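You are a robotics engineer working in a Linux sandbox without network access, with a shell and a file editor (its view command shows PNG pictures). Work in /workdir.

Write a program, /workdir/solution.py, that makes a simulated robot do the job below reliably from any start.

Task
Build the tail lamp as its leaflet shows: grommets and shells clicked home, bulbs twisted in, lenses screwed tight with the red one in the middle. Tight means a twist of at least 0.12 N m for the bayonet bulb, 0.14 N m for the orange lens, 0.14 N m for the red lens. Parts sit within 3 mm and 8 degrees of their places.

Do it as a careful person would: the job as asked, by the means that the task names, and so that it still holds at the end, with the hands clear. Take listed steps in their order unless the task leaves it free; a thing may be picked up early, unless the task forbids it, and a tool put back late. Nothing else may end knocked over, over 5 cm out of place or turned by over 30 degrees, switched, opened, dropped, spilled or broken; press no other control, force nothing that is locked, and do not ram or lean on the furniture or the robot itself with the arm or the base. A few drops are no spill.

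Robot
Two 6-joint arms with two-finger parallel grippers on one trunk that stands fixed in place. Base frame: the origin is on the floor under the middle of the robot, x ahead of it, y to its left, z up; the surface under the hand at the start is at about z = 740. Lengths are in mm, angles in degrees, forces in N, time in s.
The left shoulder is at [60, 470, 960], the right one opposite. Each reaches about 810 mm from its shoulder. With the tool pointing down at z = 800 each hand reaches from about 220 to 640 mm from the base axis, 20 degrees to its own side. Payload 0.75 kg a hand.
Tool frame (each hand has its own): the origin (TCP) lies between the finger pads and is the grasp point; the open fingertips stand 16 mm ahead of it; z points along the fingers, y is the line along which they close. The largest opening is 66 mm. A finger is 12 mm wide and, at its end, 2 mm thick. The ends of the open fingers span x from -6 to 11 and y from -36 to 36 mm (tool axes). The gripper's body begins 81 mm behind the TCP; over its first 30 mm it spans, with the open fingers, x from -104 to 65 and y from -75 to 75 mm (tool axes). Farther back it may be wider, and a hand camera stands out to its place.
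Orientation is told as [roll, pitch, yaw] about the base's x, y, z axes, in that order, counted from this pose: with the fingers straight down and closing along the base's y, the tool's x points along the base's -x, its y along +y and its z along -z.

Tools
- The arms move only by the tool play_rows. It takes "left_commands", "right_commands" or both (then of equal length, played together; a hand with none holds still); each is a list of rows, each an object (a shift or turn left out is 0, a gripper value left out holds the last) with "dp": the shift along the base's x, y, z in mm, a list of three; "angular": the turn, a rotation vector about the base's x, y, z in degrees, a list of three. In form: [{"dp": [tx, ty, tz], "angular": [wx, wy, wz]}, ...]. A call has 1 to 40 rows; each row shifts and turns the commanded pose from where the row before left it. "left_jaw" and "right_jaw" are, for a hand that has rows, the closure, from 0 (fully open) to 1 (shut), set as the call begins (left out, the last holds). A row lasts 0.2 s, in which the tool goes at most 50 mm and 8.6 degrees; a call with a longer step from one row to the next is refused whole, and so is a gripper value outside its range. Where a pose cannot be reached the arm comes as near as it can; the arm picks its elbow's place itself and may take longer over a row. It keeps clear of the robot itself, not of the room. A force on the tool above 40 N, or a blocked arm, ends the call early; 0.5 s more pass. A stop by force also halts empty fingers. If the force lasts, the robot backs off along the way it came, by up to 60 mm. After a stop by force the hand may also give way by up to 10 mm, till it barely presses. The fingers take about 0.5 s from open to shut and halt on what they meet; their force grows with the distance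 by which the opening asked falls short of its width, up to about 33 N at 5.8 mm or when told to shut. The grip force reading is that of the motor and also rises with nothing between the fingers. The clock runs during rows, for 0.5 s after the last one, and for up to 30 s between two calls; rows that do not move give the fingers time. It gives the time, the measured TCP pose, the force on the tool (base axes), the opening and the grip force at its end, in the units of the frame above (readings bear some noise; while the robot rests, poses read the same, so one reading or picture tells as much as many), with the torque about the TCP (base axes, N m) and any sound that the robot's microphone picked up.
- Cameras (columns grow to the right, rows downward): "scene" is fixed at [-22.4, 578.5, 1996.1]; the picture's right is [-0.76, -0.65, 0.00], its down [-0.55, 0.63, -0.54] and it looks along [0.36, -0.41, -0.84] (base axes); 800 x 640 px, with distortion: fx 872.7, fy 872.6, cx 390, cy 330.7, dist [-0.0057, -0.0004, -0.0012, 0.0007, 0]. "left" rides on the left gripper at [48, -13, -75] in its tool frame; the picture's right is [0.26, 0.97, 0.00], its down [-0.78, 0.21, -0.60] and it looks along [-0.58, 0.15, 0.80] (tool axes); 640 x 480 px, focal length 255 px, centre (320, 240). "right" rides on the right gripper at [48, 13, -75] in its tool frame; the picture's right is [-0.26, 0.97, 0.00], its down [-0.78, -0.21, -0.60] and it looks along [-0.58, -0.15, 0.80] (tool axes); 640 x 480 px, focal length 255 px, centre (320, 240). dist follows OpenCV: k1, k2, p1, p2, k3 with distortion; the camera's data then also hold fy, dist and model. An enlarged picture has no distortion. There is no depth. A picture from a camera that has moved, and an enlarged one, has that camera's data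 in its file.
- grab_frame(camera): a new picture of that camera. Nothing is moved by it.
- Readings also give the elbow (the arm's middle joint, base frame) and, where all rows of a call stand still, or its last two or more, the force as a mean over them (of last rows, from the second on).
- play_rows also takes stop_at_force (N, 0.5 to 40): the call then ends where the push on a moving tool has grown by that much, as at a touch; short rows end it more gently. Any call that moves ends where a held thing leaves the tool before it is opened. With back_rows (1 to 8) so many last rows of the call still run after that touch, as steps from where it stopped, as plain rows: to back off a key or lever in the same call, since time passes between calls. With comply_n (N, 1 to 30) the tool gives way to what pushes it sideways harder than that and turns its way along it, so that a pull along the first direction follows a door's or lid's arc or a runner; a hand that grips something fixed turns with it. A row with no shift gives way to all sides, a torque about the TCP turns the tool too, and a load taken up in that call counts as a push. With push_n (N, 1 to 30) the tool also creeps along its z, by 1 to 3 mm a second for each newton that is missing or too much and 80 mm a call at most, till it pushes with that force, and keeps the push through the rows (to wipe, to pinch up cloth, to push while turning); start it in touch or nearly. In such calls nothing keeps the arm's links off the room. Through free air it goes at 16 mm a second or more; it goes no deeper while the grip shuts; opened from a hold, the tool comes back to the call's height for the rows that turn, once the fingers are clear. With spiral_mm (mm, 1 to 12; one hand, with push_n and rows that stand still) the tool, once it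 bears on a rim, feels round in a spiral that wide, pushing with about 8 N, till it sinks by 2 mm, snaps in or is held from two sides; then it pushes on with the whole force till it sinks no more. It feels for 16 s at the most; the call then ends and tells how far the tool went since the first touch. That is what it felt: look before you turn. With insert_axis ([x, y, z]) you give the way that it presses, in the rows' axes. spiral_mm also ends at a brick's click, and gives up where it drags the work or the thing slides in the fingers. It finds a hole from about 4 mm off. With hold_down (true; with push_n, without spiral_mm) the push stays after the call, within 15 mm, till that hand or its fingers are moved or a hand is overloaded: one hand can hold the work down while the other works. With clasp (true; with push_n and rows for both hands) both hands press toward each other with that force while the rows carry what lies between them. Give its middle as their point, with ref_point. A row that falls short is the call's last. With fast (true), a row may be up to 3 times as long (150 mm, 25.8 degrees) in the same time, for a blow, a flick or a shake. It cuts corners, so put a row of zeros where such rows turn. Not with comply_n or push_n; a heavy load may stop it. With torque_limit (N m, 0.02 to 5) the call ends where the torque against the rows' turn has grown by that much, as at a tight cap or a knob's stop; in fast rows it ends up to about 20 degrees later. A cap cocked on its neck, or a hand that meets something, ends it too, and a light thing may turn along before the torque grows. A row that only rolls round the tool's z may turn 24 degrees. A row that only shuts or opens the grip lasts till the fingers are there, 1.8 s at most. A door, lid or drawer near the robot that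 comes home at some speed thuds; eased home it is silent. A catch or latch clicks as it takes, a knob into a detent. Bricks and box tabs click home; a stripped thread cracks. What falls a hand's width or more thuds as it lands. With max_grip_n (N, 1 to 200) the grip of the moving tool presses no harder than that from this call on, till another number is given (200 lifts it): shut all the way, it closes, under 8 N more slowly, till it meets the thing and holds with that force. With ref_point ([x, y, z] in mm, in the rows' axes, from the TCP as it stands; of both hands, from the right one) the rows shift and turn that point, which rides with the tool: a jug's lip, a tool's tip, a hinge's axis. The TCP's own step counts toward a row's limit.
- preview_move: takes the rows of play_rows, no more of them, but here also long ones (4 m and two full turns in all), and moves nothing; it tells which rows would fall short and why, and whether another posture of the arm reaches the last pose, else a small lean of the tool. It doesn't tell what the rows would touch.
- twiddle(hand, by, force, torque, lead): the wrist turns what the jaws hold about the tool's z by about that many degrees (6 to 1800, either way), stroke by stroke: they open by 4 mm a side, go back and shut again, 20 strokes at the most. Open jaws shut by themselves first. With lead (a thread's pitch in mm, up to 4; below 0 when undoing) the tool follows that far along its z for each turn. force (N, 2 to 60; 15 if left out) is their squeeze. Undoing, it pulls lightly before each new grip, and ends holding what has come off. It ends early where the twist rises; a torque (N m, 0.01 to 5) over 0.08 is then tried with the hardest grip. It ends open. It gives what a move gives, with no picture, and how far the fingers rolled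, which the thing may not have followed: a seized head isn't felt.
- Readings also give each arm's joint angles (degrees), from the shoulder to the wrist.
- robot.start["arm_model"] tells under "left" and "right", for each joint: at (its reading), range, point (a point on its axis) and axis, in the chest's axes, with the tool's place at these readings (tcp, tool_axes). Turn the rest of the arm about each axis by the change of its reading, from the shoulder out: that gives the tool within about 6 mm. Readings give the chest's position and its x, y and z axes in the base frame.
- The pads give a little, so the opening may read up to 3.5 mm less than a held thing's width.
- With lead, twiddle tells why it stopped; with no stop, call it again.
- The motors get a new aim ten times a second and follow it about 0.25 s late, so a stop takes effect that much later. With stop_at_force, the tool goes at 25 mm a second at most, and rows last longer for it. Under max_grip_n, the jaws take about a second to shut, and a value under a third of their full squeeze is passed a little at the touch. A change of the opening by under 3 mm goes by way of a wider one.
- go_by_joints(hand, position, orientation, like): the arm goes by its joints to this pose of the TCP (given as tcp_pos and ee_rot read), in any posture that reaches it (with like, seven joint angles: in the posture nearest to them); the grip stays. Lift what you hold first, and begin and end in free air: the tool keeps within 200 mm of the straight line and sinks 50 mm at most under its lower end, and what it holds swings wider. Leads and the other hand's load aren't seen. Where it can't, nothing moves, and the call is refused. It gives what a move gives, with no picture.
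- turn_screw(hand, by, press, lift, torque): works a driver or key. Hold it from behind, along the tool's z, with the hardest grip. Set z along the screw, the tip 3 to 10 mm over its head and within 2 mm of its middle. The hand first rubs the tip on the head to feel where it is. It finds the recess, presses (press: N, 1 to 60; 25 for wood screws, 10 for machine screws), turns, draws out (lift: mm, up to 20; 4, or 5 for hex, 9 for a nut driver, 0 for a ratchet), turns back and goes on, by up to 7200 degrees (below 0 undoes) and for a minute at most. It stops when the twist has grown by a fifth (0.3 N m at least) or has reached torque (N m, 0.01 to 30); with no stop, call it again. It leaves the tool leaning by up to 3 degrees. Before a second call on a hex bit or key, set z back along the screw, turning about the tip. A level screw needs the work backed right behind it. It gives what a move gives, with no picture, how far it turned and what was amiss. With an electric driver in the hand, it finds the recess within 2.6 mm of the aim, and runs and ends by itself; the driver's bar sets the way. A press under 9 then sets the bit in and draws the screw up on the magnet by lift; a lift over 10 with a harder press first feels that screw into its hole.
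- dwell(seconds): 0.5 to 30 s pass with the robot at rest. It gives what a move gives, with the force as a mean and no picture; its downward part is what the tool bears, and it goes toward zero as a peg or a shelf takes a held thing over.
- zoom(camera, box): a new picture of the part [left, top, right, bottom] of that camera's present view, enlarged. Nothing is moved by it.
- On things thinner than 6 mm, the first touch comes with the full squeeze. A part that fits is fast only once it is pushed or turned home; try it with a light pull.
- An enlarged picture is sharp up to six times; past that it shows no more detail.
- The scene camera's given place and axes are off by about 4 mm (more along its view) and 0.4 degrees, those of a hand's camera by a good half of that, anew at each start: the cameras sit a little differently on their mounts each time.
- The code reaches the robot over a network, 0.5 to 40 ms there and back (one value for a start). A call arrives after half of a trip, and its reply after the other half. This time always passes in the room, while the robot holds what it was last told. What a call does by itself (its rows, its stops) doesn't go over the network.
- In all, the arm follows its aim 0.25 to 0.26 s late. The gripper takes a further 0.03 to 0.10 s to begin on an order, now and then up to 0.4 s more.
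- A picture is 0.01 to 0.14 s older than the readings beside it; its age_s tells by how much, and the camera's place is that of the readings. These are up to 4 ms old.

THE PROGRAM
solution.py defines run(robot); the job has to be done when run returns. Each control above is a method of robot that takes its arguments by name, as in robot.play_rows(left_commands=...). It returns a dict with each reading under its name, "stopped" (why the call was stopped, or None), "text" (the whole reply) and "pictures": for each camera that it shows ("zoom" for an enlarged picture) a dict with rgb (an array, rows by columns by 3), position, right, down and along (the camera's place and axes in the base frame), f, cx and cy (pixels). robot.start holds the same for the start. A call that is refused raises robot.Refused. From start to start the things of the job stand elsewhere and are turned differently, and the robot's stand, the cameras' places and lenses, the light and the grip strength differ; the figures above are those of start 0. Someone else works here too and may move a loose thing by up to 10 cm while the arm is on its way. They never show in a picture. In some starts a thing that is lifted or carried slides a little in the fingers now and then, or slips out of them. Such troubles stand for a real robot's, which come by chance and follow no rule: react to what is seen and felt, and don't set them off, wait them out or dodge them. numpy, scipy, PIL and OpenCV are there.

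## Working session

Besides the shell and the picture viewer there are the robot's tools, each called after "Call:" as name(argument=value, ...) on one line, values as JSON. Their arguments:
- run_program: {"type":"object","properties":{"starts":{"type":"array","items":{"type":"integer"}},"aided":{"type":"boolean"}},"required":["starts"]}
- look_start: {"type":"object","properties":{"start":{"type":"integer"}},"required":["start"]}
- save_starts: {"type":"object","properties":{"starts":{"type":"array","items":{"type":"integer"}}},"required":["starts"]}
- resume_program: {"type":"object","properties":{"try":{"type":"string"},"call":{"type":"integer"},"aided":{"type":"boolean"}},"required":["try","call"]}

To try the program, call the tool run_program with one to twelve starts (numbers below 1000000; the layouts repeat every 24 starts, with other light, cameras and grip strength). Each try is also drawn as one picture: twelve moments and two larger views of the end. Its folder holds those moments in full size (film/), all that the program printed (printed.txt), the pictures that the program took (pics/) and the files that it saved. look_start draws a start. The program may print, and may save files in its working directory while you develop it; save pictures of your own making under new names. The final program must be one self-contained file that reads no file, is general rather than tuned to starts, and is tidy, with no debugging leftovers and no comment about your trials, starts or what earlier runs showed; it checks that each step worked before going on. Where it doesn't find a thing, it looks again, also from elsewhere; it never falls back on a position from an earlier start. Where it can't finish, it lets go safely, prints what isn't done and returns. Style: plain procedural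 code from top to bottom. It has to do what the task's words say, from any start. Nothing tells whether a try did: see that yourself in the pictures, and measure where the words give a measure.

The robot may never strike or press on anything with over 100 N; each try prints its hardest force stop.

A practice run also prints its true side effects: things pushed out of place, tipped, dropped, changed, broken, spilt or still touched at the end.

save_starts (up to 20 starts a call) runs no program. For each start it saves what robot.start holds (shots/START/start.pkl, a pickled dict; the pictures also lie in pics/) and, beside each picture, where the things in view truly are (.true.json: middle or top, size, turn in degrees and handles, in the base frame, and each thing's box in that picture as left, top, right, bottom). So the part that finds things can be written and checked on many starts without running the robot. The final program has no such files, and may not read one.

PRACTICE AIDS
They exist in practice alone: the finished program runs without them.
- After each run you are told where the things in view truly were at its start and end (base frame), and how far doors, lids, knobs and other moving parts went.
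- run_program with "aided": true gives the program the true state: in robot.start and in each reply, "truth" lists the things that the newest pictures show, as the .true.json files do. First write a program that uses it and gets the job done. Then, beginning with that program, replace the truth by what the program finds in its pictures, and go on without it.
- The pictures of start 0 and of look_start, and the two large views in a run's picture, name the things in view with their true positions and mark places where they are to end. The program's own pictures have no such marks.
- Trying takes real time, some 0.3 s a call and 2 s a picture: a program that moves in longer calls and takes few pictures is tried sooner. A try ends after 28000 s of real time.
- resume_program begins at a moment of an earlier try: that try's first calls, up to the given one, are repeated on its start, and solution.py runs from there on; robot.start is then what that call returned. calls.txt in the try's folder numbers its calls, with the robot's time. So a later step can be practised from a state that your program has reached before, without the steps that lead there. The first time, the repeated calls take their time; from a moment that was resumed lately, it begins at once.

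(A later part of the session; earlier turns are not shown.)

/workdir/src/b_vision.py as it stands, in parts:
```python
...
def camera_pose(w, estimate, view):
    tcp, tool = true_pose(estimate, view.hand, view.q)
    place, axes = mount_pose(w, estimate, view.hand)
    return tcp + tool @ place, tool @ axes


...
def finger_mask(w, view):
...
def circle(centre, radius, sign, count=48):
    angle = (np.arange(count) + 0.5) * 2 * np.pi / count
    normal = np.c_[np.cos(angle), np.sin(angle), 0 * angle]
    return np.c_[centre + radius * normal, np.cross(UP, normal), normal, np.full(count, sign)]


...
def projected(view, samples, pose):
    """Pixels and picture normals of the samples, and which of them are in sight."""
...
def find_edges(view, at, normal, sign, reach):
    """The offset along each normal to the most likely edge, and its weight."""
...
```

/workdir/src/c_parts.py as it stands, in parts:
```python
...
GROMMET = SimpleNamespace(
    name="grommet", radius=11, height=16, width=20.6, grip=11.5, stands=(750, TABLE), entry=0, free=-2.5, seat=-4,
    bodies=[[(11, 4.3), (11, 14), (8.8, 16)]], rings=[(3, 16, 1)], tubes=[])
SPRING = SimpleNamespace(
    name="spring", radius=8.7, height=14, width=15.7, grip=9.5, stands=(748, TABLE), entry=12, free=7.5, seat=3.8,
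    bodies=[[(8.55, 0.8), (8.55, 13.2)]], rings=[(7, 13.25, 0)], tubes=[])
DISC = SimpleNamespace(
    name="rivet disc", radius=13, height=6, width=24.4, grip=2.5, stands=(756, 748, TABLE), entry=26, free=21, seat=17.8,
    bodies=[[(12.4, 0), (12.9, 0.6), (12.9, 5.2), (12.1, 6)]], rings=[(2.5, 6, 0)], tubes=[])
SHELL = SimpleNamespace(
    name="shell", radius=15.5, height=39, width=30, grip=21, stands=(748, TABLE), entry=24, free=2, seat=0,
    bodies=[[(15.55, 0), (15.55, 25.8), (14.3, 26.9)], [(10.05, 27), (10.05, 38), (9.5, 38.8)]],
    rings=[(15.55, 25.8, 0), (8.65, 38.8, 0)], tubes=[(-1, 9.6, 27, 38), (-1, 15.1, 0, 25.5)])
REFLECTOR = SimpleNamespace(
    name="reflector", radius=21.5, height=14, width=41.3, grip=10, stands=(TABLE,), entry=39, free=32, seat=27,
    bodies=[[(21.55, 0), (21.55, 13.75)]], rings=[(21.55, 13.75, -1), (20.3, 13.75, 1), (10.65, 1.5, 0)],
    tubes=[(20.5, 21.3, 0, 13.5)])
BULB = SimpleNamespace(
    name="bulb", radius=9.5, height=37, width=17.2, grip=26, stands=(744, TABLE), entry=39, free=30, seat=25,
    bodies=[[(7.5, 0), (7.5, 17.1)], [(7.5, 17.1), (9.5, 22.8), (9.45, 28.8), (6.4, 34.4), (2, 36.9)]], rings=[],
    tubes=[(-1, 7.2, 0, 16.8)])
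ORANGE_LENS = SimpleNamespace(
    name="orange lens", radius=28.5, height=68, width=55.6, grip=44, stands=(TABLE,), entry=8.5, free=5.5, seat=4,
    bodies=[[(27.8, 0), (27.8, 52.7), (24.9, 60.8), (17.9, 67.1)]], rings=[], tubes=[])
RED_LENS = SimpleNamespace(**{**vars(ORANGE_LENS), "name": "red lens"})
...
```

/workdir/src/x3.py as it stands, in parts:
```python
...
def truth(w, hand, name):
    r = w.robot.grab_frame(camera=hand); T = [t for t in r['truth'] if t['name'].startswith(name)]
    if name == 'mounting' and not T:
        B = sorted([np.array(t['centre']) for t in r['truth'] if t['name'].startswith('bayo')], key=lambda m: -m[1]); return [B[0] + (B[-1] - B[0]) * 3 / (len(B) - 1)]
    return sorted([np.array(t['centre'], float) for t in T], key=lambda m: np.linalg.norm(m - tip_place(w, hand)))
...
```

Call:
run_program(starts=[1,2,5,6,7,8,10,11,12,15,16,18], aided=true)

```text
start 1: the program ran to its end; ended at 156 s after 86 calls; force stops 0; side effects: none; picture: runs/023_start1/film.png
truly, at the start (base frame, mm): coil spring middle [338.0, 288.0, 755.0], turned -57.0 degrees; brown rivet disc middle [386.0, 320.0, 759.0], turned -57.0 degrees; chrome reflector middle [546.0, -145.0, 747.0], turned -91.0 degrees; coil spring middle [370.0, 238.0, 755.0], turned 13.0 degrees; brown rivet disc middle [419.0, 269.0, 759.0], turned -32.0 degrees; chrome reflector middle [520.0, -267.0, 747.0], turned -75.0 degrees; coil spring middle [403.0, 188.0, 755.0], turned 83.0 degrees; brown rivet disc middle [452.0, 219.0, 759.0], turned -7.0 degrees; chrome reflector middle [503.0, -381.0, 747.0], turned -59.0 degrees; holder shell middle [435.0, 351.0, 767.0], turned -57.0 degrees; bayonet bulb middle [420.0, -227.0, 762.0], turned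 -88.0 degrees; orange lens middle [732.0, -186.0, 774.0], turned -85.0 degrees; holder shell middle [468.0, 301.0, 767.0], turned -57.0 degrees; bayonet bulb middle [422.0, -272.0, 762.0], turned -88.0 degrees; red lens middle [618.0, -197.0, 774.0], turned -97.0 degrees; holder shell middle [500.0, 251.0, 767.0], turned -57.0 degrees
truly, at the end (base frame, mm): coil spring middle [338.0, 288.0, 755.0], turned -57.0 degrees; brown rivet disc middle [386.0, 320.0, 759.0], turned -57.0 degrees; brown rivet disc middle [419.0, 269.0, 759.0], turned -32.0 degrees; chrome reflector middle [520.0, -267.0, 747.0], turned -75.0 degrees; coil spring middle [403.0, 188.0, 755.0], turned 83.0 degrees; brown rivet disc middle [452.0, 219.0, 759.0], turned -7.0 degrees; chrome reflector middle [503.0, -381.0, 747.0], turned -59.0 degrees; holder shell middle [435.0, 351.0, 767.0], turned -57.0 degrees; orange lens middle [732.0, -186.0, 774.0], turned -85.0 degrees; holder shell middle [468.0, 301.0, 767.0], turned -57.0 degrees; bayonet bulb middle [422.0, -272.0, 762.0], turned -88.0 degrees; red lens middle [618.0, -197.0, 774.0], turned -97.0 degrees; holder shell middle [500.0, 251.0, 767.0], turned -57.0 degrees; bayonet bulb middle [423.0, -317.0, 762.0], turned -88.0 degrees; orange lens middle [624.0, -317.0, 774.0], turned -83.0 degrees; mounting grommet middle [424.0, -362.0, 758.0], turned -88.0 degrees

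start 2: the program ran to its end; ended at 160 s after 89 calls; force stops 0; side effects: none; picture: runs/023_start2/film.png
truly, at the start (base frame, mm): coil spring middle [383.0, 350.0, 755.0], turned -71.0 degrees; brown rivet disc middle [437.0, 369.0, 759.0], turned -71.0 degrees; chrome reflector middle [573.0, -140.0, 747.0], turned -94.0 degrees; coil spring middle [402.0, 293.0, 755.0], turned -1.0 degrees; brown rivet disc middle [457.0, 312.0, 759.0], turned -46.0 degrees; chrome reflector middle [535.0, -244.0, 747.0], turned -113.0 degrees; coil spring middle [422.0, 236.0, 755.0], turned 69.0 degrees; brown rivet disc middle [477.0, 255.0, 759.0], turned -21.0 degrees; chrome reflector middle [576.0, -381.0, 747.0], turned -68.0 degrees; holder shell middle [492.0, 388.0, 767.0], turned -71.0 degrees; bayonet bulb middle [404.0, -193.0, 762.0], turned -81.0 degrees; orange lens middle [697.0, -257.0, 774.0], turned -111.0 degrees; holder shell middle [512.0, 331.0, 767.0], turned -71.0 degrees; bayonet bulb middle [411.0, -237.0, 762.0], turned -81.0 degrees; red lens middle [669.0, -156.0, 774.0], turned -103.0 degrees; holder shell middle [532.0, 275.0, 767.0], turned -71.0 degrees
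truly, at the end (base frame, mm): brown rivet disc middle [437.0, 369.0, 759.0], turned -71.0 degrees; chrome reflector middle [573.0, -140.0, 747.0], turned -94.0 degrees; coil spring middle [402.0, 293.0, 755.0], turned -1.0 degrees; chrome reflector middle [535.0, -244.0, 747.0], turned -113.0 degrees; coil spring middle [443.0, 258.0, 755.0], turned 69.0 degrees; brown rivet disc middle [477.0, 255.0, 759.0], turned -21.0 degrees; chrome reflector middle [576.0, -381.0, 747.0], turned -68.0 degrees; holder shell middle [492.0, 388.0, 767.0], turned -71.0 degrees; bayonet bulb middle [404.0, -193.0, 762.0], turned -81.0 degrees; orange lens middle [697.0, -257.0, 774.0], turned -111.0 degrees; holder shell middle [512.0, 331.0, 767.0], turned -71.0 degrees; bayonet bulb middle [411.0, -237.0, 762.0], turned -81.0 degrees; red lens middle [669.0, -156.0, 774.0], turned -103.0 degrees; holder shell middle [532.0, 275.0, 767.0], turned -71.0 degrees; bayonet bulb middle [418.0, -282.0, 762.0], turned -81.0 degrees; orange lens middle [664.0, -365.0, 774.0], turned -95.0 degrees

start 5: the program ran to its end; ended at 161 s after 89 calls; force stops 0; side effects: none; picture: runs/023_start5/film.png
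truly, at the start (base frame, mm): coil spring middle [403.0, 346.0, 755.0], turned -65.0 degrees; brown rivet disc middle [455.0, 370.0, 759.0], turned -65.0 degrees; chrome reflector middle [603.0, -144.0, 747.0], turned -93.0 degrees; coil spring middle [428.0, 292.0, 755.0], turned 5.0 degrees; brown rivet disc middle [480.0, 316.0, 759.0], turned -40.0 degrees; chrome reflector middle [581.0, -277.0, 747.0], turned -109.0 degrees; coil spring middle [453.0, 237.0, 755.0], turned 75.0 degrees; brown rivet disc middle [505.0, 261.0, 759.0], turned -15.0 degrees; chrome reflector middle [493.0, -313.0, 747.0], turned -55.0 degrees; holder shell middle [508.0, 394.0, 767.0], turned -65.0 degrees; bayonet bulb middle [393.0, -62.0, 762.0], turned -73.0 degrees; orange lens middle [682.0, -261.0, 774.0], turned -82.0 degrees; holder shell middle [533.0, 340.0, 767.0], turned -65.0 degrees; bayonet bulb middle [407.0, -105.0, 762.0], turned -73.0 degrees; red lens middle [683.0, -145.0, 774.0], turned -108.0 degrees; holder shell middle [558.0, 285.0, 767.0], turned -65.0 degrees
truly, at the end (base frame, mm): coil spring middle [403.0, 346.0, 755.0], turned -65.0 degrees; brown rivet disc middle [455.0, 370.0, 759.0], turned -65.0 degrees; chrome reflector middle [603.0, -144.0, 747.0], turned -93.0 degrees; coil spring middle [428.0, 292.0, 755.0], turned 5.0 degrees; brown rivet disc middle [480.0, 316.0, 759.0], turned -40.0 degrees; chrome reflector middle [581.0, -277.0, 747.0], turned -109.0 degrees; coil spring middle [453.0, 237.0, 755.0], turned 75.0 degrees; brown rivet disc middle [505.0, 261.0, 759.0], turned -15.0 degrees; chrome reflector middle [493.0, -313.0, 747.0], turned -55.0 degrees; holder shell middle [508.0, 394.0, 767.0], turned -65.0 degrees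; bayonet bulb middle [393.0, -62.0, 762.0], turned -73.0 degrees; orange lens middle [682.0, -261.0, 774.0], turned -82.0 degrees; holder shell middle [533.0, 340.0, 767.0], turned -65.0 degrees; bayonet bulb middle [407.0, -105.0, 762.0], turned -73.0 degrees; red lens middle [683.0, -145.0, 774.0], turned -108.0 degrees; holder shell middle [558.0, 285.0, 767.0], turned -65.0 degrees

start 6: the program ran to its end; ended at 154 s after 89 calls; force stops 0; side effects: none; picture: runs/023_start6/film.png
truly, at the start (base frame, mm): coil spring middle [451.0, 369.0, 755.0], turned -114.0 degrees; brown rivet disc middle [504.0, 345.0, 759.0], turned -114.0 degrees; chrome reflector middle [536.0, -145.0, 747.0], turned -88.0 degrees; coil spring middle [426.0, 314.0, 755.0], turned -44.0 degrees; brown rivet disc middle [479.0, 291.0, 759.0], turned -89.0 degrees; chrome reflector middle [551.0, -285.0, 747.0], turned -86.0 degrees; coil spring middle [402.0, 260.0, 755.0], turned 26.0 degrees; brown rivet disc middle [455.0, 236.0, 759.0], turned -64.0 degrees; chrome reflector middle [544.0, -382.0, 747.0], turned -91.0 degrees; holder shell middle [557.0, 321.0, 767.0], turned -114.0 degrees; bayonet bulb middle [473.0, -145.0, 762.0], turned -109.0 degrees; orange lens middle [719.0, -223.0, 774.0], turned -80.0 degrees; holder shell middle [532.0, 267.0, 767.0], turned -114.0 degrees; bayonet bulb middle [458.0, -187.0, 762.0], turned -109.0 degrees; red lens middle [616.0, -167.0, 774.0], turned -74.0 degrees; holder shell middle [507.0, 212.0, 767.0], turned -114.0 degrees
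truly, at the end (base frame, mm): coil spring middle [451.0, 369.0, 755.0], turned -114.0 degrees; brown rivet disc middle [504.0, 345.0, 759.0], turned -114.0 degrees; chrome reflector middle [536.0, -145.0, 747.0], turned -88.0 degrees; coil spring middle [426.0, 314.0, 755.0], turned -44.0 degrees; brown rivet disc middle [479.0, 291.0, 759.0], turned -89.0 degrees; chrome reflector middle [551.0, -285.0, 747.0], turned -86.0 degrees; coil spring middle [402.0, 260.0, 755.0], turned 26.0 degrees; brown rivet disc middle [455.0, 236.0, 759.0], turned -64.0 degrees; chrome reflector middle [544.0, -382.0, 747.0], turned -91.0 degrees; holder shell middle [557.0, 321.0, 767.0], turned -114.0 degrees; bayonet bulb middle [473.0, -145.0, 762.0], turned -109.0 degrees; orange lens middle [719.0, -223.0, 774.0], turned -80.0 degrees; holder shell middle [532.0, 267.0, 767.0], turned -114.0 degrees; bayonet bulb middle [458.0, -187.0, 762.0], turned -109.0 degrees; red lens middle [616.0, -167.0, 774.0], turned -74.0 degrees; holder shell middle [507.0, 212.0, 767.0], turned -114.0 degrees

start 7: the program ran to its end; ended at 161 s after 89 calls; force stops 0; side effects: none; picture: runs/023_start7/film.png
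truly, at the start (base frame, mm): coil spring middle [436.0, 408.0, 755.0], turned -91.0 degrees; brown rivet disc middle [493.0, 406.0, 759.0], turned -91.0 degrees; chrome reflector middle [547.0, -206.0, 747.0], turned -94.0 degrees; coil spring middle [434.0, 348.0, 755.0], turned -21.0 degrees; brown rivet disc middle [492.0, 346.0, 759.0], turned -66.0 degrees; chrome reflector middle [538.0, -287.0, 747.0], turned -97.0 degrees; coil spring middle [433.0, 288.0, 755.0], turned 49.0 degrees; brown rivet disc middle [491.0, 286.0, 759.0], turned -41.0 degrees; chrome reflector middle [469.0, -383.0, 747.0], turned -110.0 degrees; holder shell middle [551.0, 405.0, 767.0], turned -91.0 degrees; bayonet bulb middle [340.0, -158.0, 762.0], turned -53.0 degrees; orange lens middle [653.0, -246.0, 774.0], turned -125.0 degrees; holder shell middle [550.0, 345.0, 767.0], turned -91.0 degrees; bayonet bulb middle [367.0, -193.0, 762.0], turned -53.0 degrees; red lens middle [633.0, -129.0, 774.0], turned -70.0 degrees; holder shell middle [549.0, 285.0, 767.0], turned -91.0 degrees
truly, at the end (base frame, mm): coil spring middle [436.0, 408.0, 755.0], turned -91.0 degrees; brown rivet disc middle [493.0, 406.0, 759.0], turned -91.0 degrees; chrome reflector middle [547.0, -206.0, 747.0], turned -94.0 degrees; coil spring middle [434.0, 348.0, 755.0], turned -21.0 degrees; brown rivet disc middle [492.0, 346.0, 759.0], turned -66.0 degrees; chrome reflector middle [538.0, -287.0, 747.0], turned -97.0 degrees; coil spring middle [433.0, 288.0, 755.0], turned 49.0 degrees; brown rivet disc middle [491.0, 286.0, 759.0], turned -41.0 degrees; chrome reflector middle [469.0, -383.0, 747.0], turned -110.0 degrees; holder shell middle [551.0, 405.0, 767.0], turned -91.0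 degrees; bayonet bulb middle [340.0, -158.0, 762.0], turned -53.0 degrees; orange lens middle [653.0, -246.0, 774.0], turned -125.0 degrees; holder shell middle [550.0, 345.0, 767.0], turned -91.0 degrees; bayonet bulb middle [367.0, -193.0, 762.0], turned -53.0 degrees; red lens middle [633.0, -129.0, 774.0], turned -70.0 degrees; holder shell middle [549.0, 285.0, 767.0], turned -91.0 degrees

start 8: the program ran to its end; ended at 163 s after 89 calls; force stops 0; side effects: none; picture: runs/023_start8/film.png
truly, at the start (base frame, mm): coil spring middle [337.0, 323.0, 755.0], turned -80.0 degrees; brown rivet disc middle [394.0, 333.0, 759.0], turned -80.0 degrees; chrome reflector middle [563.0, -149.0, 747.0], turned -85.0 degrees; coil spring middle [347.0, 264.0, 755.0], turned -10.0 degrees; brown rivet disc middle [405.0, 274.0, 759.0], turned -55.0 degrees; chrome reflector middle [577.0, -225.0, 747.0], turned -83.0 degrees; coil spring middle [358.0, 205.0, 755.0], turned 60.0 degrees; brown rivet disc middle [415.0, 215.0, 759.0], turned -30.0 degrees; chrome reflector middle [516.0, -389.0, 747.0], turned -86.0 degrees; holder shell middle [451.0, 343.0, 767.0], turned -80.0 degrees; bayonet bulb middle [378.0, -145.0, 762.0], turned -65.0 degrees; orange lens middle [656.0, -251.0, 774.0], turned -63.0 degrees; holder shell middle [462.0, 284.0, 767.0], turned -80.0 degrees; bayonet bulb middle [397.0, -186.0, 762.0], turned -65.0 degrees; red lens middle [645.0, -82.0, 774.0], turned -76.0 degrees; holder shell middle [472.0, 225.0, 767.0], turned -80.0 degrees
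truly, at the end (base frame, mm): coil spring middle [337.0, 323.0, 755.0], turned -80.0 degrees; brown rivet disc middle [394.0, 333.0, 759.0], turned -80.0 degrees; chrome reflector middle [563.0, -149.0, 747.0], turned -85.0 degrees; coil spring middle [347.0, 264.0, 755.0], turned -10.0 degrees; brown rivet disc middle [405.0, 274.0, 759.0], turned -55.0 degrees; chrome reflector middle [577.0, -225.0, 747.0], turned -83.0 degrees; coil spring middle [358.0, 205.0, 755.0], turned 60.0 degrees; brown rivet disc middle [415.0, 215.0, 759.0], turned -30.0 degrees; chrome reflector middle [516.0, -389.0, 747.0], turned -86.0 degrees; holder shell middle [451.0, 343.0, 767.0], turned -80.0 degrees; bayonet bulb middle [378.0, -145.0, 762.0], turned -65.0 degrees; orange lens middle [656.0, -251.0, 774.0], turned -63.0 degrees; holder shell middle [462.0, 284.0, 767.0], turned -80.0 degrees; bayonet bulb middle [397.0, -186.0, 762.0], turned -65.0 degrees; red lens middle [645.0, -82.0, 774.0], turned -76.0 degrees; holder shell middle [472.0, 225.0, 767.0], turned -80.0 degrees

start 10: the program ran to its end; ended at 165 s after 89 calls; force stops 0; side effects: none; picture: runs/023_start10/film.png
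truly, at the start (base frame, mm): coil spring middle [404.0, 345.0, 755.0], turned -61.0 degrees; brown rivet disc middle [455.0, 373.0, 759.0], turned -61.0 degrees; chrome reflector middle [533.0, -167.0, 747.0], turned -89.0 degrees; coil spring middle [433.0, 292.0, 755.0], turned 9.0 degrees; brown rivet disc middle [484.0, 320.0, 759.0], turned -36.0 degrees; chrome reflector middle [532.0, -248.0, 747.0], turned -75.0 degrees; coil spring middle [462.0, 240.0, 755.0], turned 79.0 degrees; brown rivet disc middle [513.0, 268.0, 759.0], turned -11.0 degrees; chrome reflector middle [469.0, -346.0, 747.0], turned -78.0 degrees; holder shell middle [505.0, 401.0, 767.0], turned -61.0 degrees; bayonet bulb middle [350.0, -128.0, 762.0], turned -55.0 degrees; orange lens middle [654.0, -237.0, 774.0], turned -85.0 degrees; holder shell middle [534.0, 348.0, 767.0], turned -61.0 degrees; bayonet bulb middle [376.0, -165.0, 762.0], turned -55.0 degrees; red lens middle [608.0, -154.0, 774.0], turned -85.0 degrees; holder shell middle [564.0, 296.0, 767.0], turned -61.0 degrees
truly, at the end (base frame, mm): coil spring middle [404.0, 345.0, 755.0], turned -61.0 degrees; brown rivet disc middle [455.0, 373.0, 759.0], turned -61.0 degrees; chrome reflector middle [533.0, -167.0, 747.0], turned -89.0 degrees; coil spring middle [433.0, 292.0, 755.0], turned 9.0 degrees; brown rivet disc middle [484.0, 320.0, 759.0], turned -36.0 degrees; chrome reflector middle [532.0, -248.0, 747.0], turned -75.0 degrees; coil spring middle [462.0, 240.0, 755.0], turned 79.0 degrees; brown rivet disc middle [513.0, 268.0, 759.0], turned -11.0 degrees; chrome reflector middle [469.0, -346.0, 747.0], turned -78.0 degrees; holder shell middle [505.0, 401.0, 767.0], turned -61.0 degrees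; bayonet bulb middle [350.0, -128.0, 762.0], turned -55.0 degrees; orange lens middle [654.0, -237.0, 774.0], turned -85.0 degrees; holder shell middle [534.0, 348.0, 767.0], turned -61.0 degrees; bayonet bulb middle [376.0, -165.0, 762.0], turned -55.0 degrees; red lens middle [608.0, -154.0, 774.0], turned -85.0 degrees; holder shell middle [564.0, 296.0, 767.0], turned -61.0 degrees

start 11: the program ran to its end; ended at 161 s after 89 calls; force stops 0; side effects: none; picture: runs/023_start11/film.png
truly, at the start (base frame, mm): coil spring middle [335.0, 382.0, 755.0], turned -69.0 degrees; brown rivet disc middle [389.0, 403.0, 759.0], turned -69.0 degrees; chrome reflector middle [497.0, -209.0, 747.0], turned -86.0 degrees; coil spring middle [357.0, 326.0, 755.0], turned 1.0 degrees; brown rivet disc middle [411.0, 347.0, 759.0], turned -44.0 degrees; chrome reflector middle [499.0, -279.0, 747.0], turned -83.0 degrees; coil spring middle [379.0, 270.0, 755.0], turned 71.0 degrees; brown rivet disc middle [433.0, 291.0, 759.0], turned -19.0 degrees; chrome reflector middle [488.0, -370.0, 747.0], turned -88.0 degrees; holder shell middle [443.0, 424.0, 767.0], turned -69.0 degrees; bayonet bulb middle [358.0, -182.0, 762.0], turned -75.0 degrees; orange lens middle [669.0, -247.0, 774.0], turned -92.0 degrees; holder shell middle [465.0, 368.0, 767.0], turned -69.0 degrees; bayonet bulb middle [370.0, -226.0, 762.0], turned -75.0 degrees; red lens middle [615.0, -134.0, 774.0], turned -82.0 degrees; holder shell middle [487.0, 312.0, 767.0], turned -69.0 degrees
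truly, at the end (base frame, mm): coil spring middle [335.0, 382.0, 755.0], turned -69.0 degrees; brown rivet disc middle [389.0, 403.0, 759.0], turned -69.0 degrees; coil spring middle [357.0, 326.0, 755.0], turned 1.0 degrees; brown rivet disc middle [411.0, 347.0, 759.0], turned -44.0 degrees; chrome reflector middle [499.0, -279.0, 747.0], turned -83.0 degrees; brown rivet disc middle [433.0, 291.0, 759.0], turned -19.0 degrees; chrome reflector middle [488.0, -370.0, 747.0], turned -88.0 degrees; holder shell middle [443.0, 424.0, 767.0], turned -69.0 degrees; bayonet bulb middle [358.0, -182.0, 762.0], turned -75.0 degrees; orange lens middle [669.0, -247.0, 774.0], turned -92.0 degrees; holder shell middle [465.0, 368.0, 767.0], turned -69.0 degrees; red lens middle [615.0, -134.0, 774.0], turned -82.0 degrees; holder shell middle [487.0, 312.0, 767.0], turned -69.0 degrees; orange lens middle [638.0, -359.0, 774.0], turned -104.0 degrees; mounting grommet middle [393.0, -313.0, 758.0], turned -75.0 degrees; mounting grommet middle [405.0, -356.0, 758.0], turned -75.0 degrees

start 12: the program ran to its end; ended at 158 s after 89 calls; force stops 0; side effects: none; picture: runs/023_start12/film.png
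truly, at the start (base frame, mm): coil spring middle [342.0, 311.0, 755.0], turned -79.0 degrees; brown rivet disc middle [399.0, 322.0, 759.0], turned -79.0 degrees; chrome reflector middle [578.0, -144.0, 747.0], turned -90.0 degrees; coil spring middle [354.0, 252.0, 755.0], turned -9.0 degrees; brown rivet disc middle [410.0, 263.0, 759.0], turned -54.0 degrees; chrome reflector middle [537.0, -286.0, 747.0], turned -96.0 degrees; coil spring middle [365.0, 193.0, 755.0], turned 61.0 degrees; brown rivet disc middle [422.0, 205.0, 759.0], turned -29.0 degrees; chrome reflector middle [477.0, -375.0, 747.0], turned -51.0 degrees; holder shell middle [455.0, 334.0, 767.0], turned -79.0 degrees; bayonet bulb middle [389.0, -91.0, 762.0], turned -63.0 degrees; orange lens middle [713.0, -211.0, 774.0], turned -103.0 degrees; holder shell middle [467.0, 275.0, 767.0], turned -79.0 degrees; bayonet bulb middle [409.0, -131.0, 762.0], turned -63.0 degrees; red lens middle [610.0, -218.0, 774.0], turned -85.0 degrees; holder shell middle [479.0, 216.0, 767.0], turned -79.0 degrees
truly, at the end (base frame, mm): coil spring middle [342.0, 311.0, 755.0], turned -79.0 degrees; brown rivet disc middle [399.0, 322.0, 759.0], turned -79.0 degrees; chrome reflector middle [578.0, -144.0, 747.0], turned -90.0 degrees; coil spring middle [354.0, 252.0, 755.0], turned -9.0 degrees; brown rivet disc middle [410.0, 263.0, 759.0], turned -54.0 degrees; chrome reflector middle [537.0, -286.0, 747.0], turned -96.0 degrees; coil spring middle [365.0, 193.0, 755.0], turned 61.0 degrees; brown rivet disc middle [422.0, 205.0, 759.0], turned -29.0 degrees; chrome reflector middle [477.0, -375.0, 747.0], turned -51.0 degrees; holder shell middle [455.0, 334.0, 767.0], turned -79.0 degrees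; bayonet bulb middle [389.0, -91.0, 762.0], turned -63.0 degrees; orange lens middle [713.0, -211.0, 774.0], turned -103.0 degrees; holder shell middle [467.0, 275.0, 767.0], turned -79.0 degrees; bayonet bulb middle [409.0, -131.0, 762.0], turned -63.0 degrees; red lens middle [610.0, -218.0, 774.0], turned -85.0 degrees; holder shell middle [479.0, 216.0, 767.0], turned -79.0 degrees

start 15: the program ran to its end; ended at 162 s after 86 calls; force stops 0; side effects: none; picture: runs/023_start15/film.png
truly, at the start (base frame, mm): coil spring middle [337.0, 317.0, 755.0], turned -62.0 degrees; brown rivet disc middle [388.0, 344.0, 759.0], turned -62.0 degrees; chrome reflector middle [618.0, -121.0, 747.0], turned -115.0 degrees; coil spring middle [365.0, 264.0, 755.0], turned 8.0 degrees; brown rivet disc middle [416.0, 291.0, 759.0], turned -37.0 degrees; chrome reflector middle [527.0, -226.0, 747.0], turned -106.0 degrees; coil spring middle [393.0, 211.0, 755.0], turned 78.0 degrees; brown rivet disc middle [444.0, 238.0, 759.0], turned -12.0 degrees; holder shell middle [439.0, 371.0, 767.0], turned -62.0 degrees; bayonet bulb middle [287.0, -152.0, 762.0], turned -56.0 degrees; orange lens middle [636.0, -258.0, 774.0], turned -70.0 degrees; holder shell middle [467.0, 318.0, 767.0], turned -62.0 degrees; bayonet bulb middle [312.0, -190.0, 762.0], turned -56.0 degrees; red lens middle [715.0, -120.0, 774.0], turned -58.0 degrees; holder shell middle [495.0, 265.0, 767.0], turned -62.0 degrees; bayonet bulb middle [337.0, -227.0, 762.0], turned -56.0 degrees
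truly, at the end (base frame, mm): coil spring middle [337.0, 317.0, 755.0], turned -62.0 degrees; brown rivet disc middle [388.0, 344.0, 759.0], turned -62.0 degrees; chrome reflector middle [618.0, -121.0, 747.0], turned -115.0 degrees; coil spring middle [365.0, 264.0, 755.0], turned 8.0 degrees; brown rivet disc middle [416.0, 291.0, 759.0], turned -37.0 degrees; chrome reflector middle [527.0, -226.0, 747.0], turned -106.0 degrees; coil spring middle [393.0, 211.0, 755.0], turned 78.0 degrees; brown rivet disc middle [444.0, 238.0, 759.0], turned -12.0 degrees; chrome reflector middle [493.0, -310.0, 747.0], turned -63.0 degrees; holder shell middle [439.0, 371.0, 767.0], turned -62.0 degrees; bayonet bulb middle [287.0, -152.0, 762.0], turned -56.0 degrees; orange lens middle [636.0, -258.0, 774.0], turned -70.0 degrees; holder shell middle [467.0, 318.0, 767.0], turned -62.0 degrees; bayonet bulb middle [312.0, -190.0, 762.0], turned -56.0 degrees; red lens middle [715.0, -120.0, 774.0], turned -58.0 degrees; holder shell middle [495.0, 265.0, 767.0], turned -62.0 degrees

start 16: the program ran to its end; ended at 150 s after 89 calls; force stops 0; side effects: none; picture: runs/023_start16/film.png
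truly, at the start (base frame, mm): coil spring middle [488.0, 352.0, 755.0], turned -100.0 degrees; brown rivet disc middle [545.0, 342.0, 759.0], turned -100.0 degrees; chrome reflector middle [614.0, -66.0, 747.0], turned -112.0 degrees; coil spring middle [478.0, 293.0, 755.0], turned -30.0 degrees; brown rivet disc middle [535.0, 283.0, 759.0], turned -75.0 degrees; chrome reflector middle [513.0, -250.0, 747.0], turned -108.0 degrees; coil spring middle [467.0, 234.0, 755.0], turned 40.0 degrees; brown rivet disc middle [524.0, 224.0, 759.0], turned -50.0 degrees; chrome reflector middle [501.0, -399.0, 747.0], turned -97.0 degrees; holder shell middle [602.0, 332.0, 767.0], turned -100.0 degrees; bayonet bulb middle [411.0, -207.0, 762.0], turned -115.0 degrees; orange lens middle [629.0, -263.0, 774.0], turned -83.0 degrees; holder shell middle [592.0, 273.0, 767.0], turned -100.0 degrees; bayonet bulb middle [392.0, -247.0, 762.0], turned -115.0 degrees; red lens middle [622.0, -146.0, 774.0], turned -85.0 degrees; holder shell middle [582.0, 214.0, 767.0], turned -100.0 degrees
truly, at the end (base frame, mm): coil spring middle [488.0, 352.0, 755.0], turned -100.0 degrees; brown rivet disc middle [545.0, 342.0, 759.0], turned -100.0 degrees; chrome reflector middle [614.0, -66.0, 747.0], turned -112.0 degrees; coil spring middle [478.0, 293.0, 755.0], turned -30.0 degrees; brown rivet disc middle [535.0, 283.0, 759.0], turned -75.0 degrees; chrome reflector middle [513.0, -250.0, 747.0], turned -108.0 degrees; coil spring middle [467.0, 234.0, 755.0], turned 40.0 degrees; brown rivet disc middle [524.0, 224.0, 759.0], turned -50.0 degrees; chrome reflector middle [501.0, -399.0, 747.0], turned -97.0 degrees; holder shell middle [602.0, 332.0, 767.0], turned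 -100.0 degrees; bayonet bulb middle [411.0, -207.0, 762.0], turned -115.0 degrees; orange lens middle [629.0, -263.0, 774.0], turned -83.0 degrees; holder shell middle [592.0, 273.0, 767.0], turned -100.0 degrees; bayonet bulb middle [392.0, -247.0, 762.0], turned -115.0 degrees; red lens middle [622.0, -146.0, 774.0], turned -85.0 degrees; holder shell middle [582.0, 214.0, 767.0], turned -100.0 degrees

start 18: the program ran to its end; ended at 160 s after 86 calls; force stops 0; side effects: none; picture: runs/023_start18/film.png
truly, at the start (base frame, mm): coil spring middle [342.0, 301.0, 755.0], turned -58.0 degrees; brown rivet disc middle [391.0, 331.0, 759.0], turned -58.0 degrees; chrome reflector middle [462.0, -152.0, 747.0], turned -116.0 degrees; coil spring middle [373.0, 250.0, 755.0], turned 12.0 degrees; brown rivet disc middle [423.0, 280.0, 759.0], turned -33.0 degrees; chrome reflector middle [572.0, -179.0, 747.0], turned -122.0 degrees; coil spring middle [405.0, 199.0, 755.0], turned 82.0 degrees; brown rivet disc middle [454.0, 229.0, 759.0], turned -8.0 degrees; chrome reflector middle [650.0, -256.0, 747.0], turned -78.0 degrees; holder shell middle [441.0, 362.0, 767.0], turned -58.0 degrees; bayonet bulb middle [398.0, -222.0, 762.0], turned -72.0 degrees; orange lens middle [757.0, -206.0, 774.0], turned -77.0 degrees; holder shell middle [472.0, 311.0, 767.0], turned -58.0 degrees; bayonet bulb middle [412.0, -265.0, 762.0], turned -72.0 degrees; red lens middle [656.0, -179.0, 774.0], turned -110.0 degrees; holder shell middle [504.0, 260.0, 767.0], turned -58.0 degrees
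truly, at the end (base frame, mm): coil spring middle [342.0, 301.0, 755.0], turned -58.0 degrees; brown rivet disc middle [391.0, 331.0, 759.0], turned -58.0 degrees; chrome reflector middle [462.0, -152.0, 747.0], turned -116.0 degrees; coil spring middle [373.0, 250.0, 755.0], turned 12.0 degrees; brown rivet disc middle [423.0, 280.0, 759.0], turned -33.0 degrees; chrome reflector middle [572.0, -179.0, 747.0], turned -122.0 degrees; coil spring middle [405.0, 199.0, 755.0], turned 82.0 degrees; brown rivet disc middle [454.0, 229.0, 759.0], turned -8.0 degrees; chrome reflector middle [650.0, -256.0, 747.0], turned -78.0 degrees; holder shell middle [441.0, 362.0, 767.0], turned -58.0 degrees; bayonet bulb middle [398.0, -222.0, 762.0], turned -72.0 degrees; orange lens middle [757.0, -206.0, 774.0], turned -77.0 degrees; holder shell middle [472.0, 311.0, 767.0], turned -58.0 degrees; red lens middle [656.0, -179.0, 774.0], turned -110.0 degrees; holder shell middle [504.0, 260.0, 767.0], turned -58.0 degrees; bayonet bulb middle [426.0, -307.0, 762.0], turned -72.0 degrees
```

```bash
cd /workdir && ls runs | tail -15 && ls runs/023_start1 && cat runs/023_start1/notes.txt && cat tmp/shape.py && cat tmp/tile.py
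```

```text
020_start9
021_start9
022_start0
023_start1
023_start10
023_start11
023_start12
023_start15
023_start16
023_start18
023_start2
023_start5
023_start6
023_start7
023_start8
calls.txt
film
film.png
log.pkl
notes.txt
pics
printed.txt
solution.py
[22 48s] [ -0.1  -0.1   0.1   1.2  -0.8  -0.7   1.2   0.7   0.    2.1  -0.1  -1.    0.    0.1  -0.   -0.    0.1   0.2  -0.2  -1.1   0.7   2.9  -1.2  -0.7   1.2  -1.   -0.5  -0.5  -0.   -0.1   0.1  -0.  495.4
  21.8 766.   -0.4]
[30 60s] [('spring', [338.0, 288.0]), ('rivet disc', [386.0, 320.0]), ('reflector', [546.0, -145.0]), ('spring', [370.0, 238.0]), ('rivet disc', [419.0, 269.0]), ('reflector', [520.0, -267.0]), ('spring', [403.0, 188.0]), ('rivet disc', [452.0, 219.0]), ('reflector', [503.0, -381.0]), ('shell', [435.0, 351.0]), ('bulb', [420.0, -227.0]), ('orange lens', [732.0, -186.0]), ('shell', [468.0, 301.0]), ('bulb', [422.0, -272.0]), ('red lens', [618.0, -197.0]), ('shell', [500.0, 251.0])]
[31 65s] spring 32 27 [-0.5 -0.1 -1.1] [ 52.4  12.8 132.6 -54.3  41.4 122.5]
[34 68s] spring 2 27 [ 0.   1.1 -0.4] [ 34.3  12.7 123.4  -4.2  43.6  63.3]
[37 72s] rivet disc 32 25 [-0.2 -0.3 -0.3] [ 41.2  12.3 130.5 -55.6  37.  111.3]
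[40 75s] rivet disc 2 5 [ 0.6  1.7 -0.7] [ 25.3  15.3 117.1  -2.7  46.6  31.7]
[43 81s] shell 32 -98 [ 0.1  1.6 -1.2] [   2.1   25.4  109.9   38.1   56.8 -121.5]
[46 87s] shell 2 -23 [-0.3  1.2  0.9] [22.9 28.2 96.7 -1.2 54.   0.5]
[67 119s] [('spring', [338.0, 288.0]), ('rivet disc', [386.0, 320.0]), ('reflector', [546.0, -145.0]), ('spring', [370.0, 238.0]), ('rivet disc', [419.0, 269.0]), ('reflector', [520.0, -267.0]), ('spring', [403.0, 188.0]), ('rivet disc', [452.0, 219.0]), ('reflector', [503.0, -381.0]), ('shell', [435.0, 351.0]), ('orange lens', [732.0, -186.0]), ('shell', [468.0, 301.0]), ('red lens', [618.0, -197.0]), ('shell', [500.0, 251.0]), ('bulb', [420.0, -227.0]), ('bulb', [421.9980276129324, -271.95562129097937]), ('bulb', [423.99605522586484, -316.9112425819588]), ('grommet', [425.9940828387972, -361.86686387293815]), ('grommet', [427.9921104517297, -406.8224851639176])]
[68 124s] grommet 2 90 [0.4 1.4 0.1] [  8.9  21.2 114.8   4.1  43.3 -85.8]
[71 128s] reflector 41 94 [-1.4  0.4 -1.1] [   7.9   43.    88.3   51.1   57.3 -119.8]
[74 134s] reflector 8 24 [0.  0.1 0.6] [23.4 37.5 87.5  1.4 46.3 -3.4]
[77 140s] bulb 44 -56 [0.1 1.7 0.6] [ 52.1  37.8  93.5 -42.6  70.8 128.5]
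[80 147s] bulb 8 83 [ 0.4 -0.1  0.3] [ 19.1  20.6 112.1  11.3  43.6 -73.2]
[82 147s] no plan orange lens 82
[83 152s] red lens 23 26 [-1.2 -1.1 -1.2] [25.7 45.7 63.4  0.9 47.5 -2.9]
import sys,pickle; sys.path.insert(0,'/workdir')
for f in ('a_base','b_vision','c_parts'): exec(open(f'/workdir/src/{f}.py').read())
np.set_printoptions(precision=2,suppress=True,linewidth=200)
def views(d, est=None):
    st,L=pickle.load(open(f'/workdir/runs/{d}/log.pkl','rb')); w=new_world(SimpleNamespace(start=st))
    rows=open(f'/workdir/runs/{d}/notes.txt').read().split('\n')[3:6]
    w.estimate=np.array([float(x) for r in rows for x in r.strip('[] ').split()]); out=[]; T=None
    for i,(n,kw,r) in enumerate(L):
        note(w,r)
        if r.get('truth'): T=r['truth']
        if n in('zoom','grab_frame') and kw['camera']!='scene':
            p=dict(list(r['pictures'].values())[0]); p['rgb']=cv2.imdecode(p['png'],1)
            w.robot=SimpleNamespace(grab_frame=lambda **k:{'pictures':{kw['camera']:p}},zoom=lambda **k:{'pictures':{'zoom':p}})
            v=look(w,kw['camera'],kw.get('box')); v.n=i+1; v.truth=T; v.box=kw.get('box'); v.cam=camera_pose(w,w.estimate,v); v.tool=true_pose(w.estimate,v.hand,v.q); v.d=d; del v.image; out.append(v)
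    return w,out
def prep(v): v.image=cv2.GaussianBlur(v.rgb.astype(np.float32),(0,0),0.7); return v
def draw(v,samples,pose,reach=3,size=400,half=None):
    at,normal,sight=projected(v,samples,pose); im=v.rgb[...,::-1].copy()
    off,wt=find_edges(v,at,normal,samples[:,9],reach)
    c=(at.min(0)+at.max(0))/2; h=half or (at.max(0)-at.min(0)).max()/2*1.15; s=size/2/h
    M=np.array([[s,0,size/2-s*c[0]],[0,s,size/2-s*c[1]]]); im=cv2.warpAffine(im,M,(size,size),flags=cv2.INTER_CUBIC)
    im=(255*(im/255.)**0.75).astype(np.uint8)
    for a,k,o,t in zip(at,sight,off,wt):
        if k: cv2.circle(im,tuple(((M@np.r_[a,1])*16).astype(int)),16,(0,255,0) if t>.2 and abs(o)<reach/2 else (0,0,255),-1,cv2.LINE_AA,4)
    return im
def mosaic(ims,n,f):
    while len(ims)%n: ims.append(np.zeros_like(ims[0]))
    cv2.imwrite(f,np.vstack([np.hstack(ims[i:i+n]) for i in range(0,len(ims),n)]))
NAME=dict(spring='coil',disc='brown',shell='holder',reflector='chrome',bulb='bayonet',lens='orange',grommet='mount')
import sys, cv2, numpy as np
out=sys.argv[1]; n=int(sys.argv[2]); w=int(sys.argv[3]); fs=sys.argv[4:]
ims=[]
for f in fs:
    im=cv2.imread(f); h=int(w*0.78)
    s=min(w/im.shape[1],h/im.shape[0])
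    im=cv2.resize(im,None,fx=s,fy=s,interpolation=cv2.INTER_AREA)
    c=np.zeros((h,w,3),np.uint8); c[:im.shape[0],:im.shape[1]]=im[:h,:w]
    cv2.putText(c,f.split('/')[-1][:-4],(5,18),0,0.55,(0,255,255),1)
    ims.append(c)
while len(ims)%n: ims.append(np.zeros_like(ims[0]))
cv2.imwrite(out,np.vstack([np.hstack(ims[i:i+n]) for i in range(0,len(ims),n)]))
```

```bash
cd /workdir && cat > tmp/lib.py <<'EOF'
import sys,pickle,glob,time,os; sys.path.insert(0,'/workdir')
for f in ('a_base','b_vision','c_parts','d_plan','e_find'): exec(open(f'/workdir/src/{f}.py').read())
np.set_printoptions(precision=2,suppress=True,linewidth=200)
NM = {'coil': SPRING, 'brown': DISC, 'holder': SHELL, 'chrome': REFLECTOR, 'bayonet': BULB, 'orange': ORANGE_LENS, 'red': RED_LENS, 'mounting': GROMMET}
def load(d):
    L,V,S=pickle.load(open(f'/workdir/runs/{d}/log.pkl','rb')); out=[]
    for e in V:
        w=SimpleNamespace(estimate=e['estimate'],arm={e['hand']:SimpleNamespace(mount=e['mount'],q=e['q'],gap=e['gap'])},loose=[],built=[])
        v=SimpleNamespace(**e); v.w=w; v.d=d; out.append(v)
    return L,out,S
def prep(v):
    v.rgb=cv2.imdecode(v.png,1); v.image=cv2.GaussianBlur(v.rgb.astype(np.float32),(0,0),0.7); v.mask=finger_mask(v.w,v); v.cam=camera_pose(v.w,v.estimate,v); return v
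def draw(v,samples,pose,reach=3,size=400,half=None):
    at,normal,sight=projected(v,samples,pose); im=v.rgb[...,::-1].copy()
    off,wt=find_edges(v,at,normal,samples[:,9],reach)
    c=(at.min(0)+at.max(0))/2; h=half or (at.max(0)-at.min(0)).max()/2*1.15; s=size/2/h
    M=np.array([[s,0,size/2-s*c[0]],[0,s,size/2-s*c[1]]]); im=cv2.warpAffine(im,M,(size,size),flags=cv2.INTER_CUBIC)
    im=(255*(im/255.)**0.75).astype(np.uint8)
    for a,k,o,t in zip(at,sight,off,wt):
        if k: cv2.circle(im,tuple(((M@np.r_[a,1])*16).astype(int)),16,(0,255,0) if t>.2 and abs(o)<reach/2 else (0,0,255),-1,cv2.LINE_AA,4)
    return im
def label(im,s,y=14): cv2.putText(im,s,(3,y),0,0.45,(0,255,255),1); return im
def mosaic(ims,n,f):
    ims=list(ims)
    while len(ims)%n: ims.append(np.zeros_like(ims[0]))
    cv2.imwrite(f,np.vstack([np.hstack(ims[i:i+n]) for i in range(0,len(ims),n)]))
EOF
cat > tmp/s1.py <<'EOF'
exec(open('/workdir/tmp/lib.py').read())
L,V,S=load(sys.argv[1])
ims=[label(prep(v).rgb[...,::-1].copy(),str(v.n)) for v in V if v.tag==('survey',)]
mosaic([cv2.resize(i,(480,360),interpolation=cv2.INTER_AREA) for i in ims],4,'tmp/a.png')
print(V[-1].truth[0])
EOF
python3 tmp/s1.py 023_start1
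```

```text
{'name': 'coil spring', 'centre': [338.0, 288.0, 755.0], 'size': [18.0, 18.0, 14.0], 'yaw': -57.0, 'tilt': 0, 'foot_top_z': [748.0, 762.0]}
```

View /workdir/tmp/a.png

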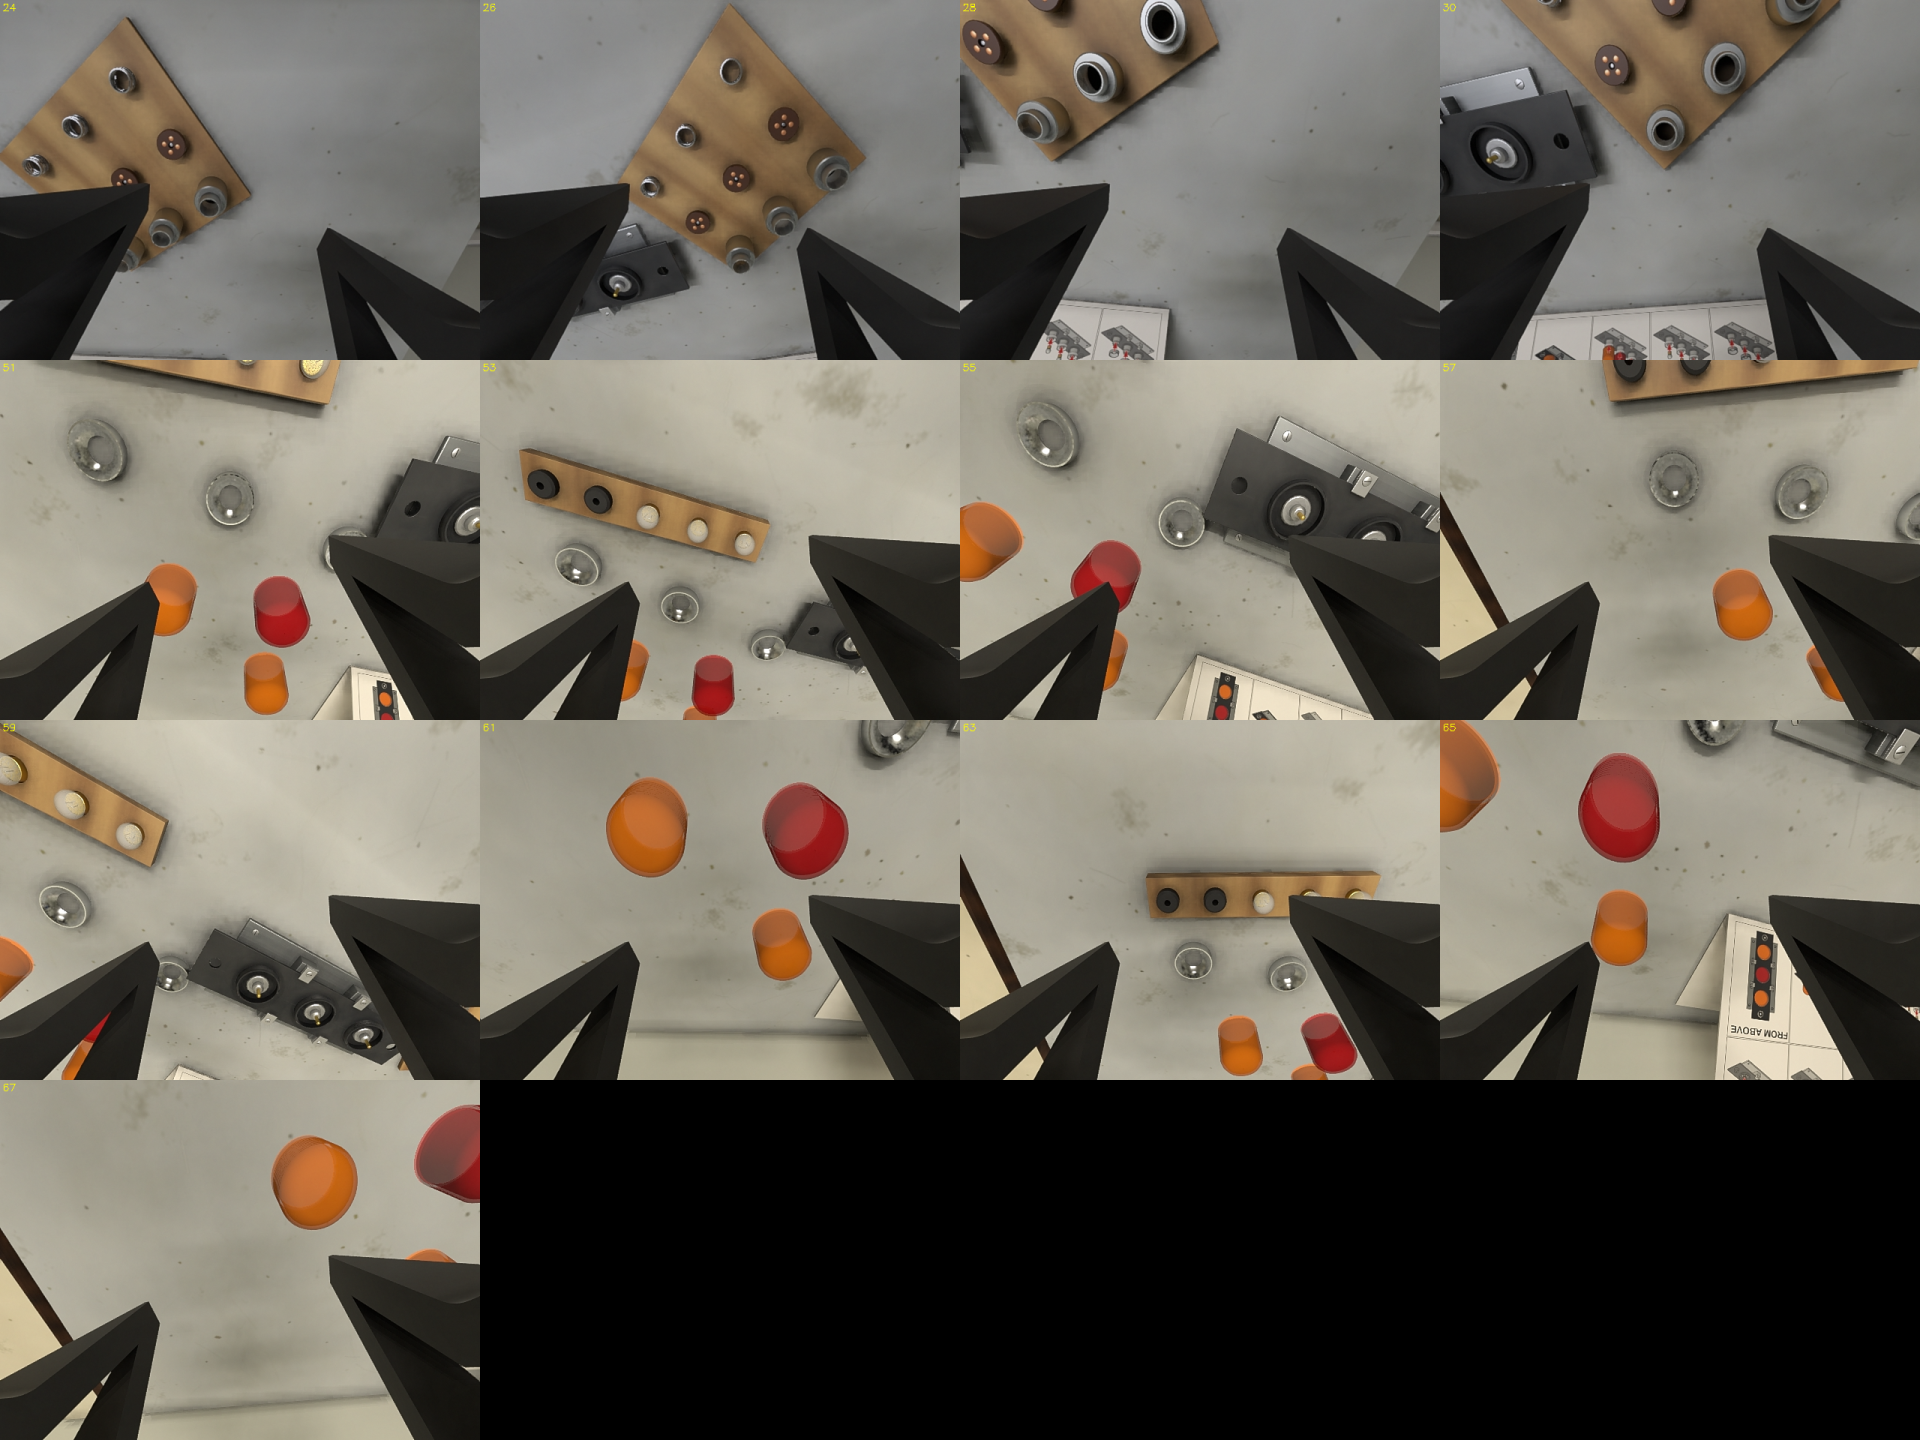

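```bash
cd /workdir && cat > tmp/s2.py <<'EOF'
exec(open('/workdir/tmp/lib.py').read())
L,V,S=load(sys.argv[1])
ims=[label(prep(v).rgb[...,::-1].copy(),str(v.n)+' %s %d'%(v.tag[1],v.tag[3])) for v in V if v.tag and v.tag[0]=='hover']
mosaic([cv2.resize(i,(320,240),interpolation=cv2.INTER_AREA) for i in ims],6,'tmp/a.png')
EOF
python3 tmp/s2.py 023_start2
```

```text
(no output)
```

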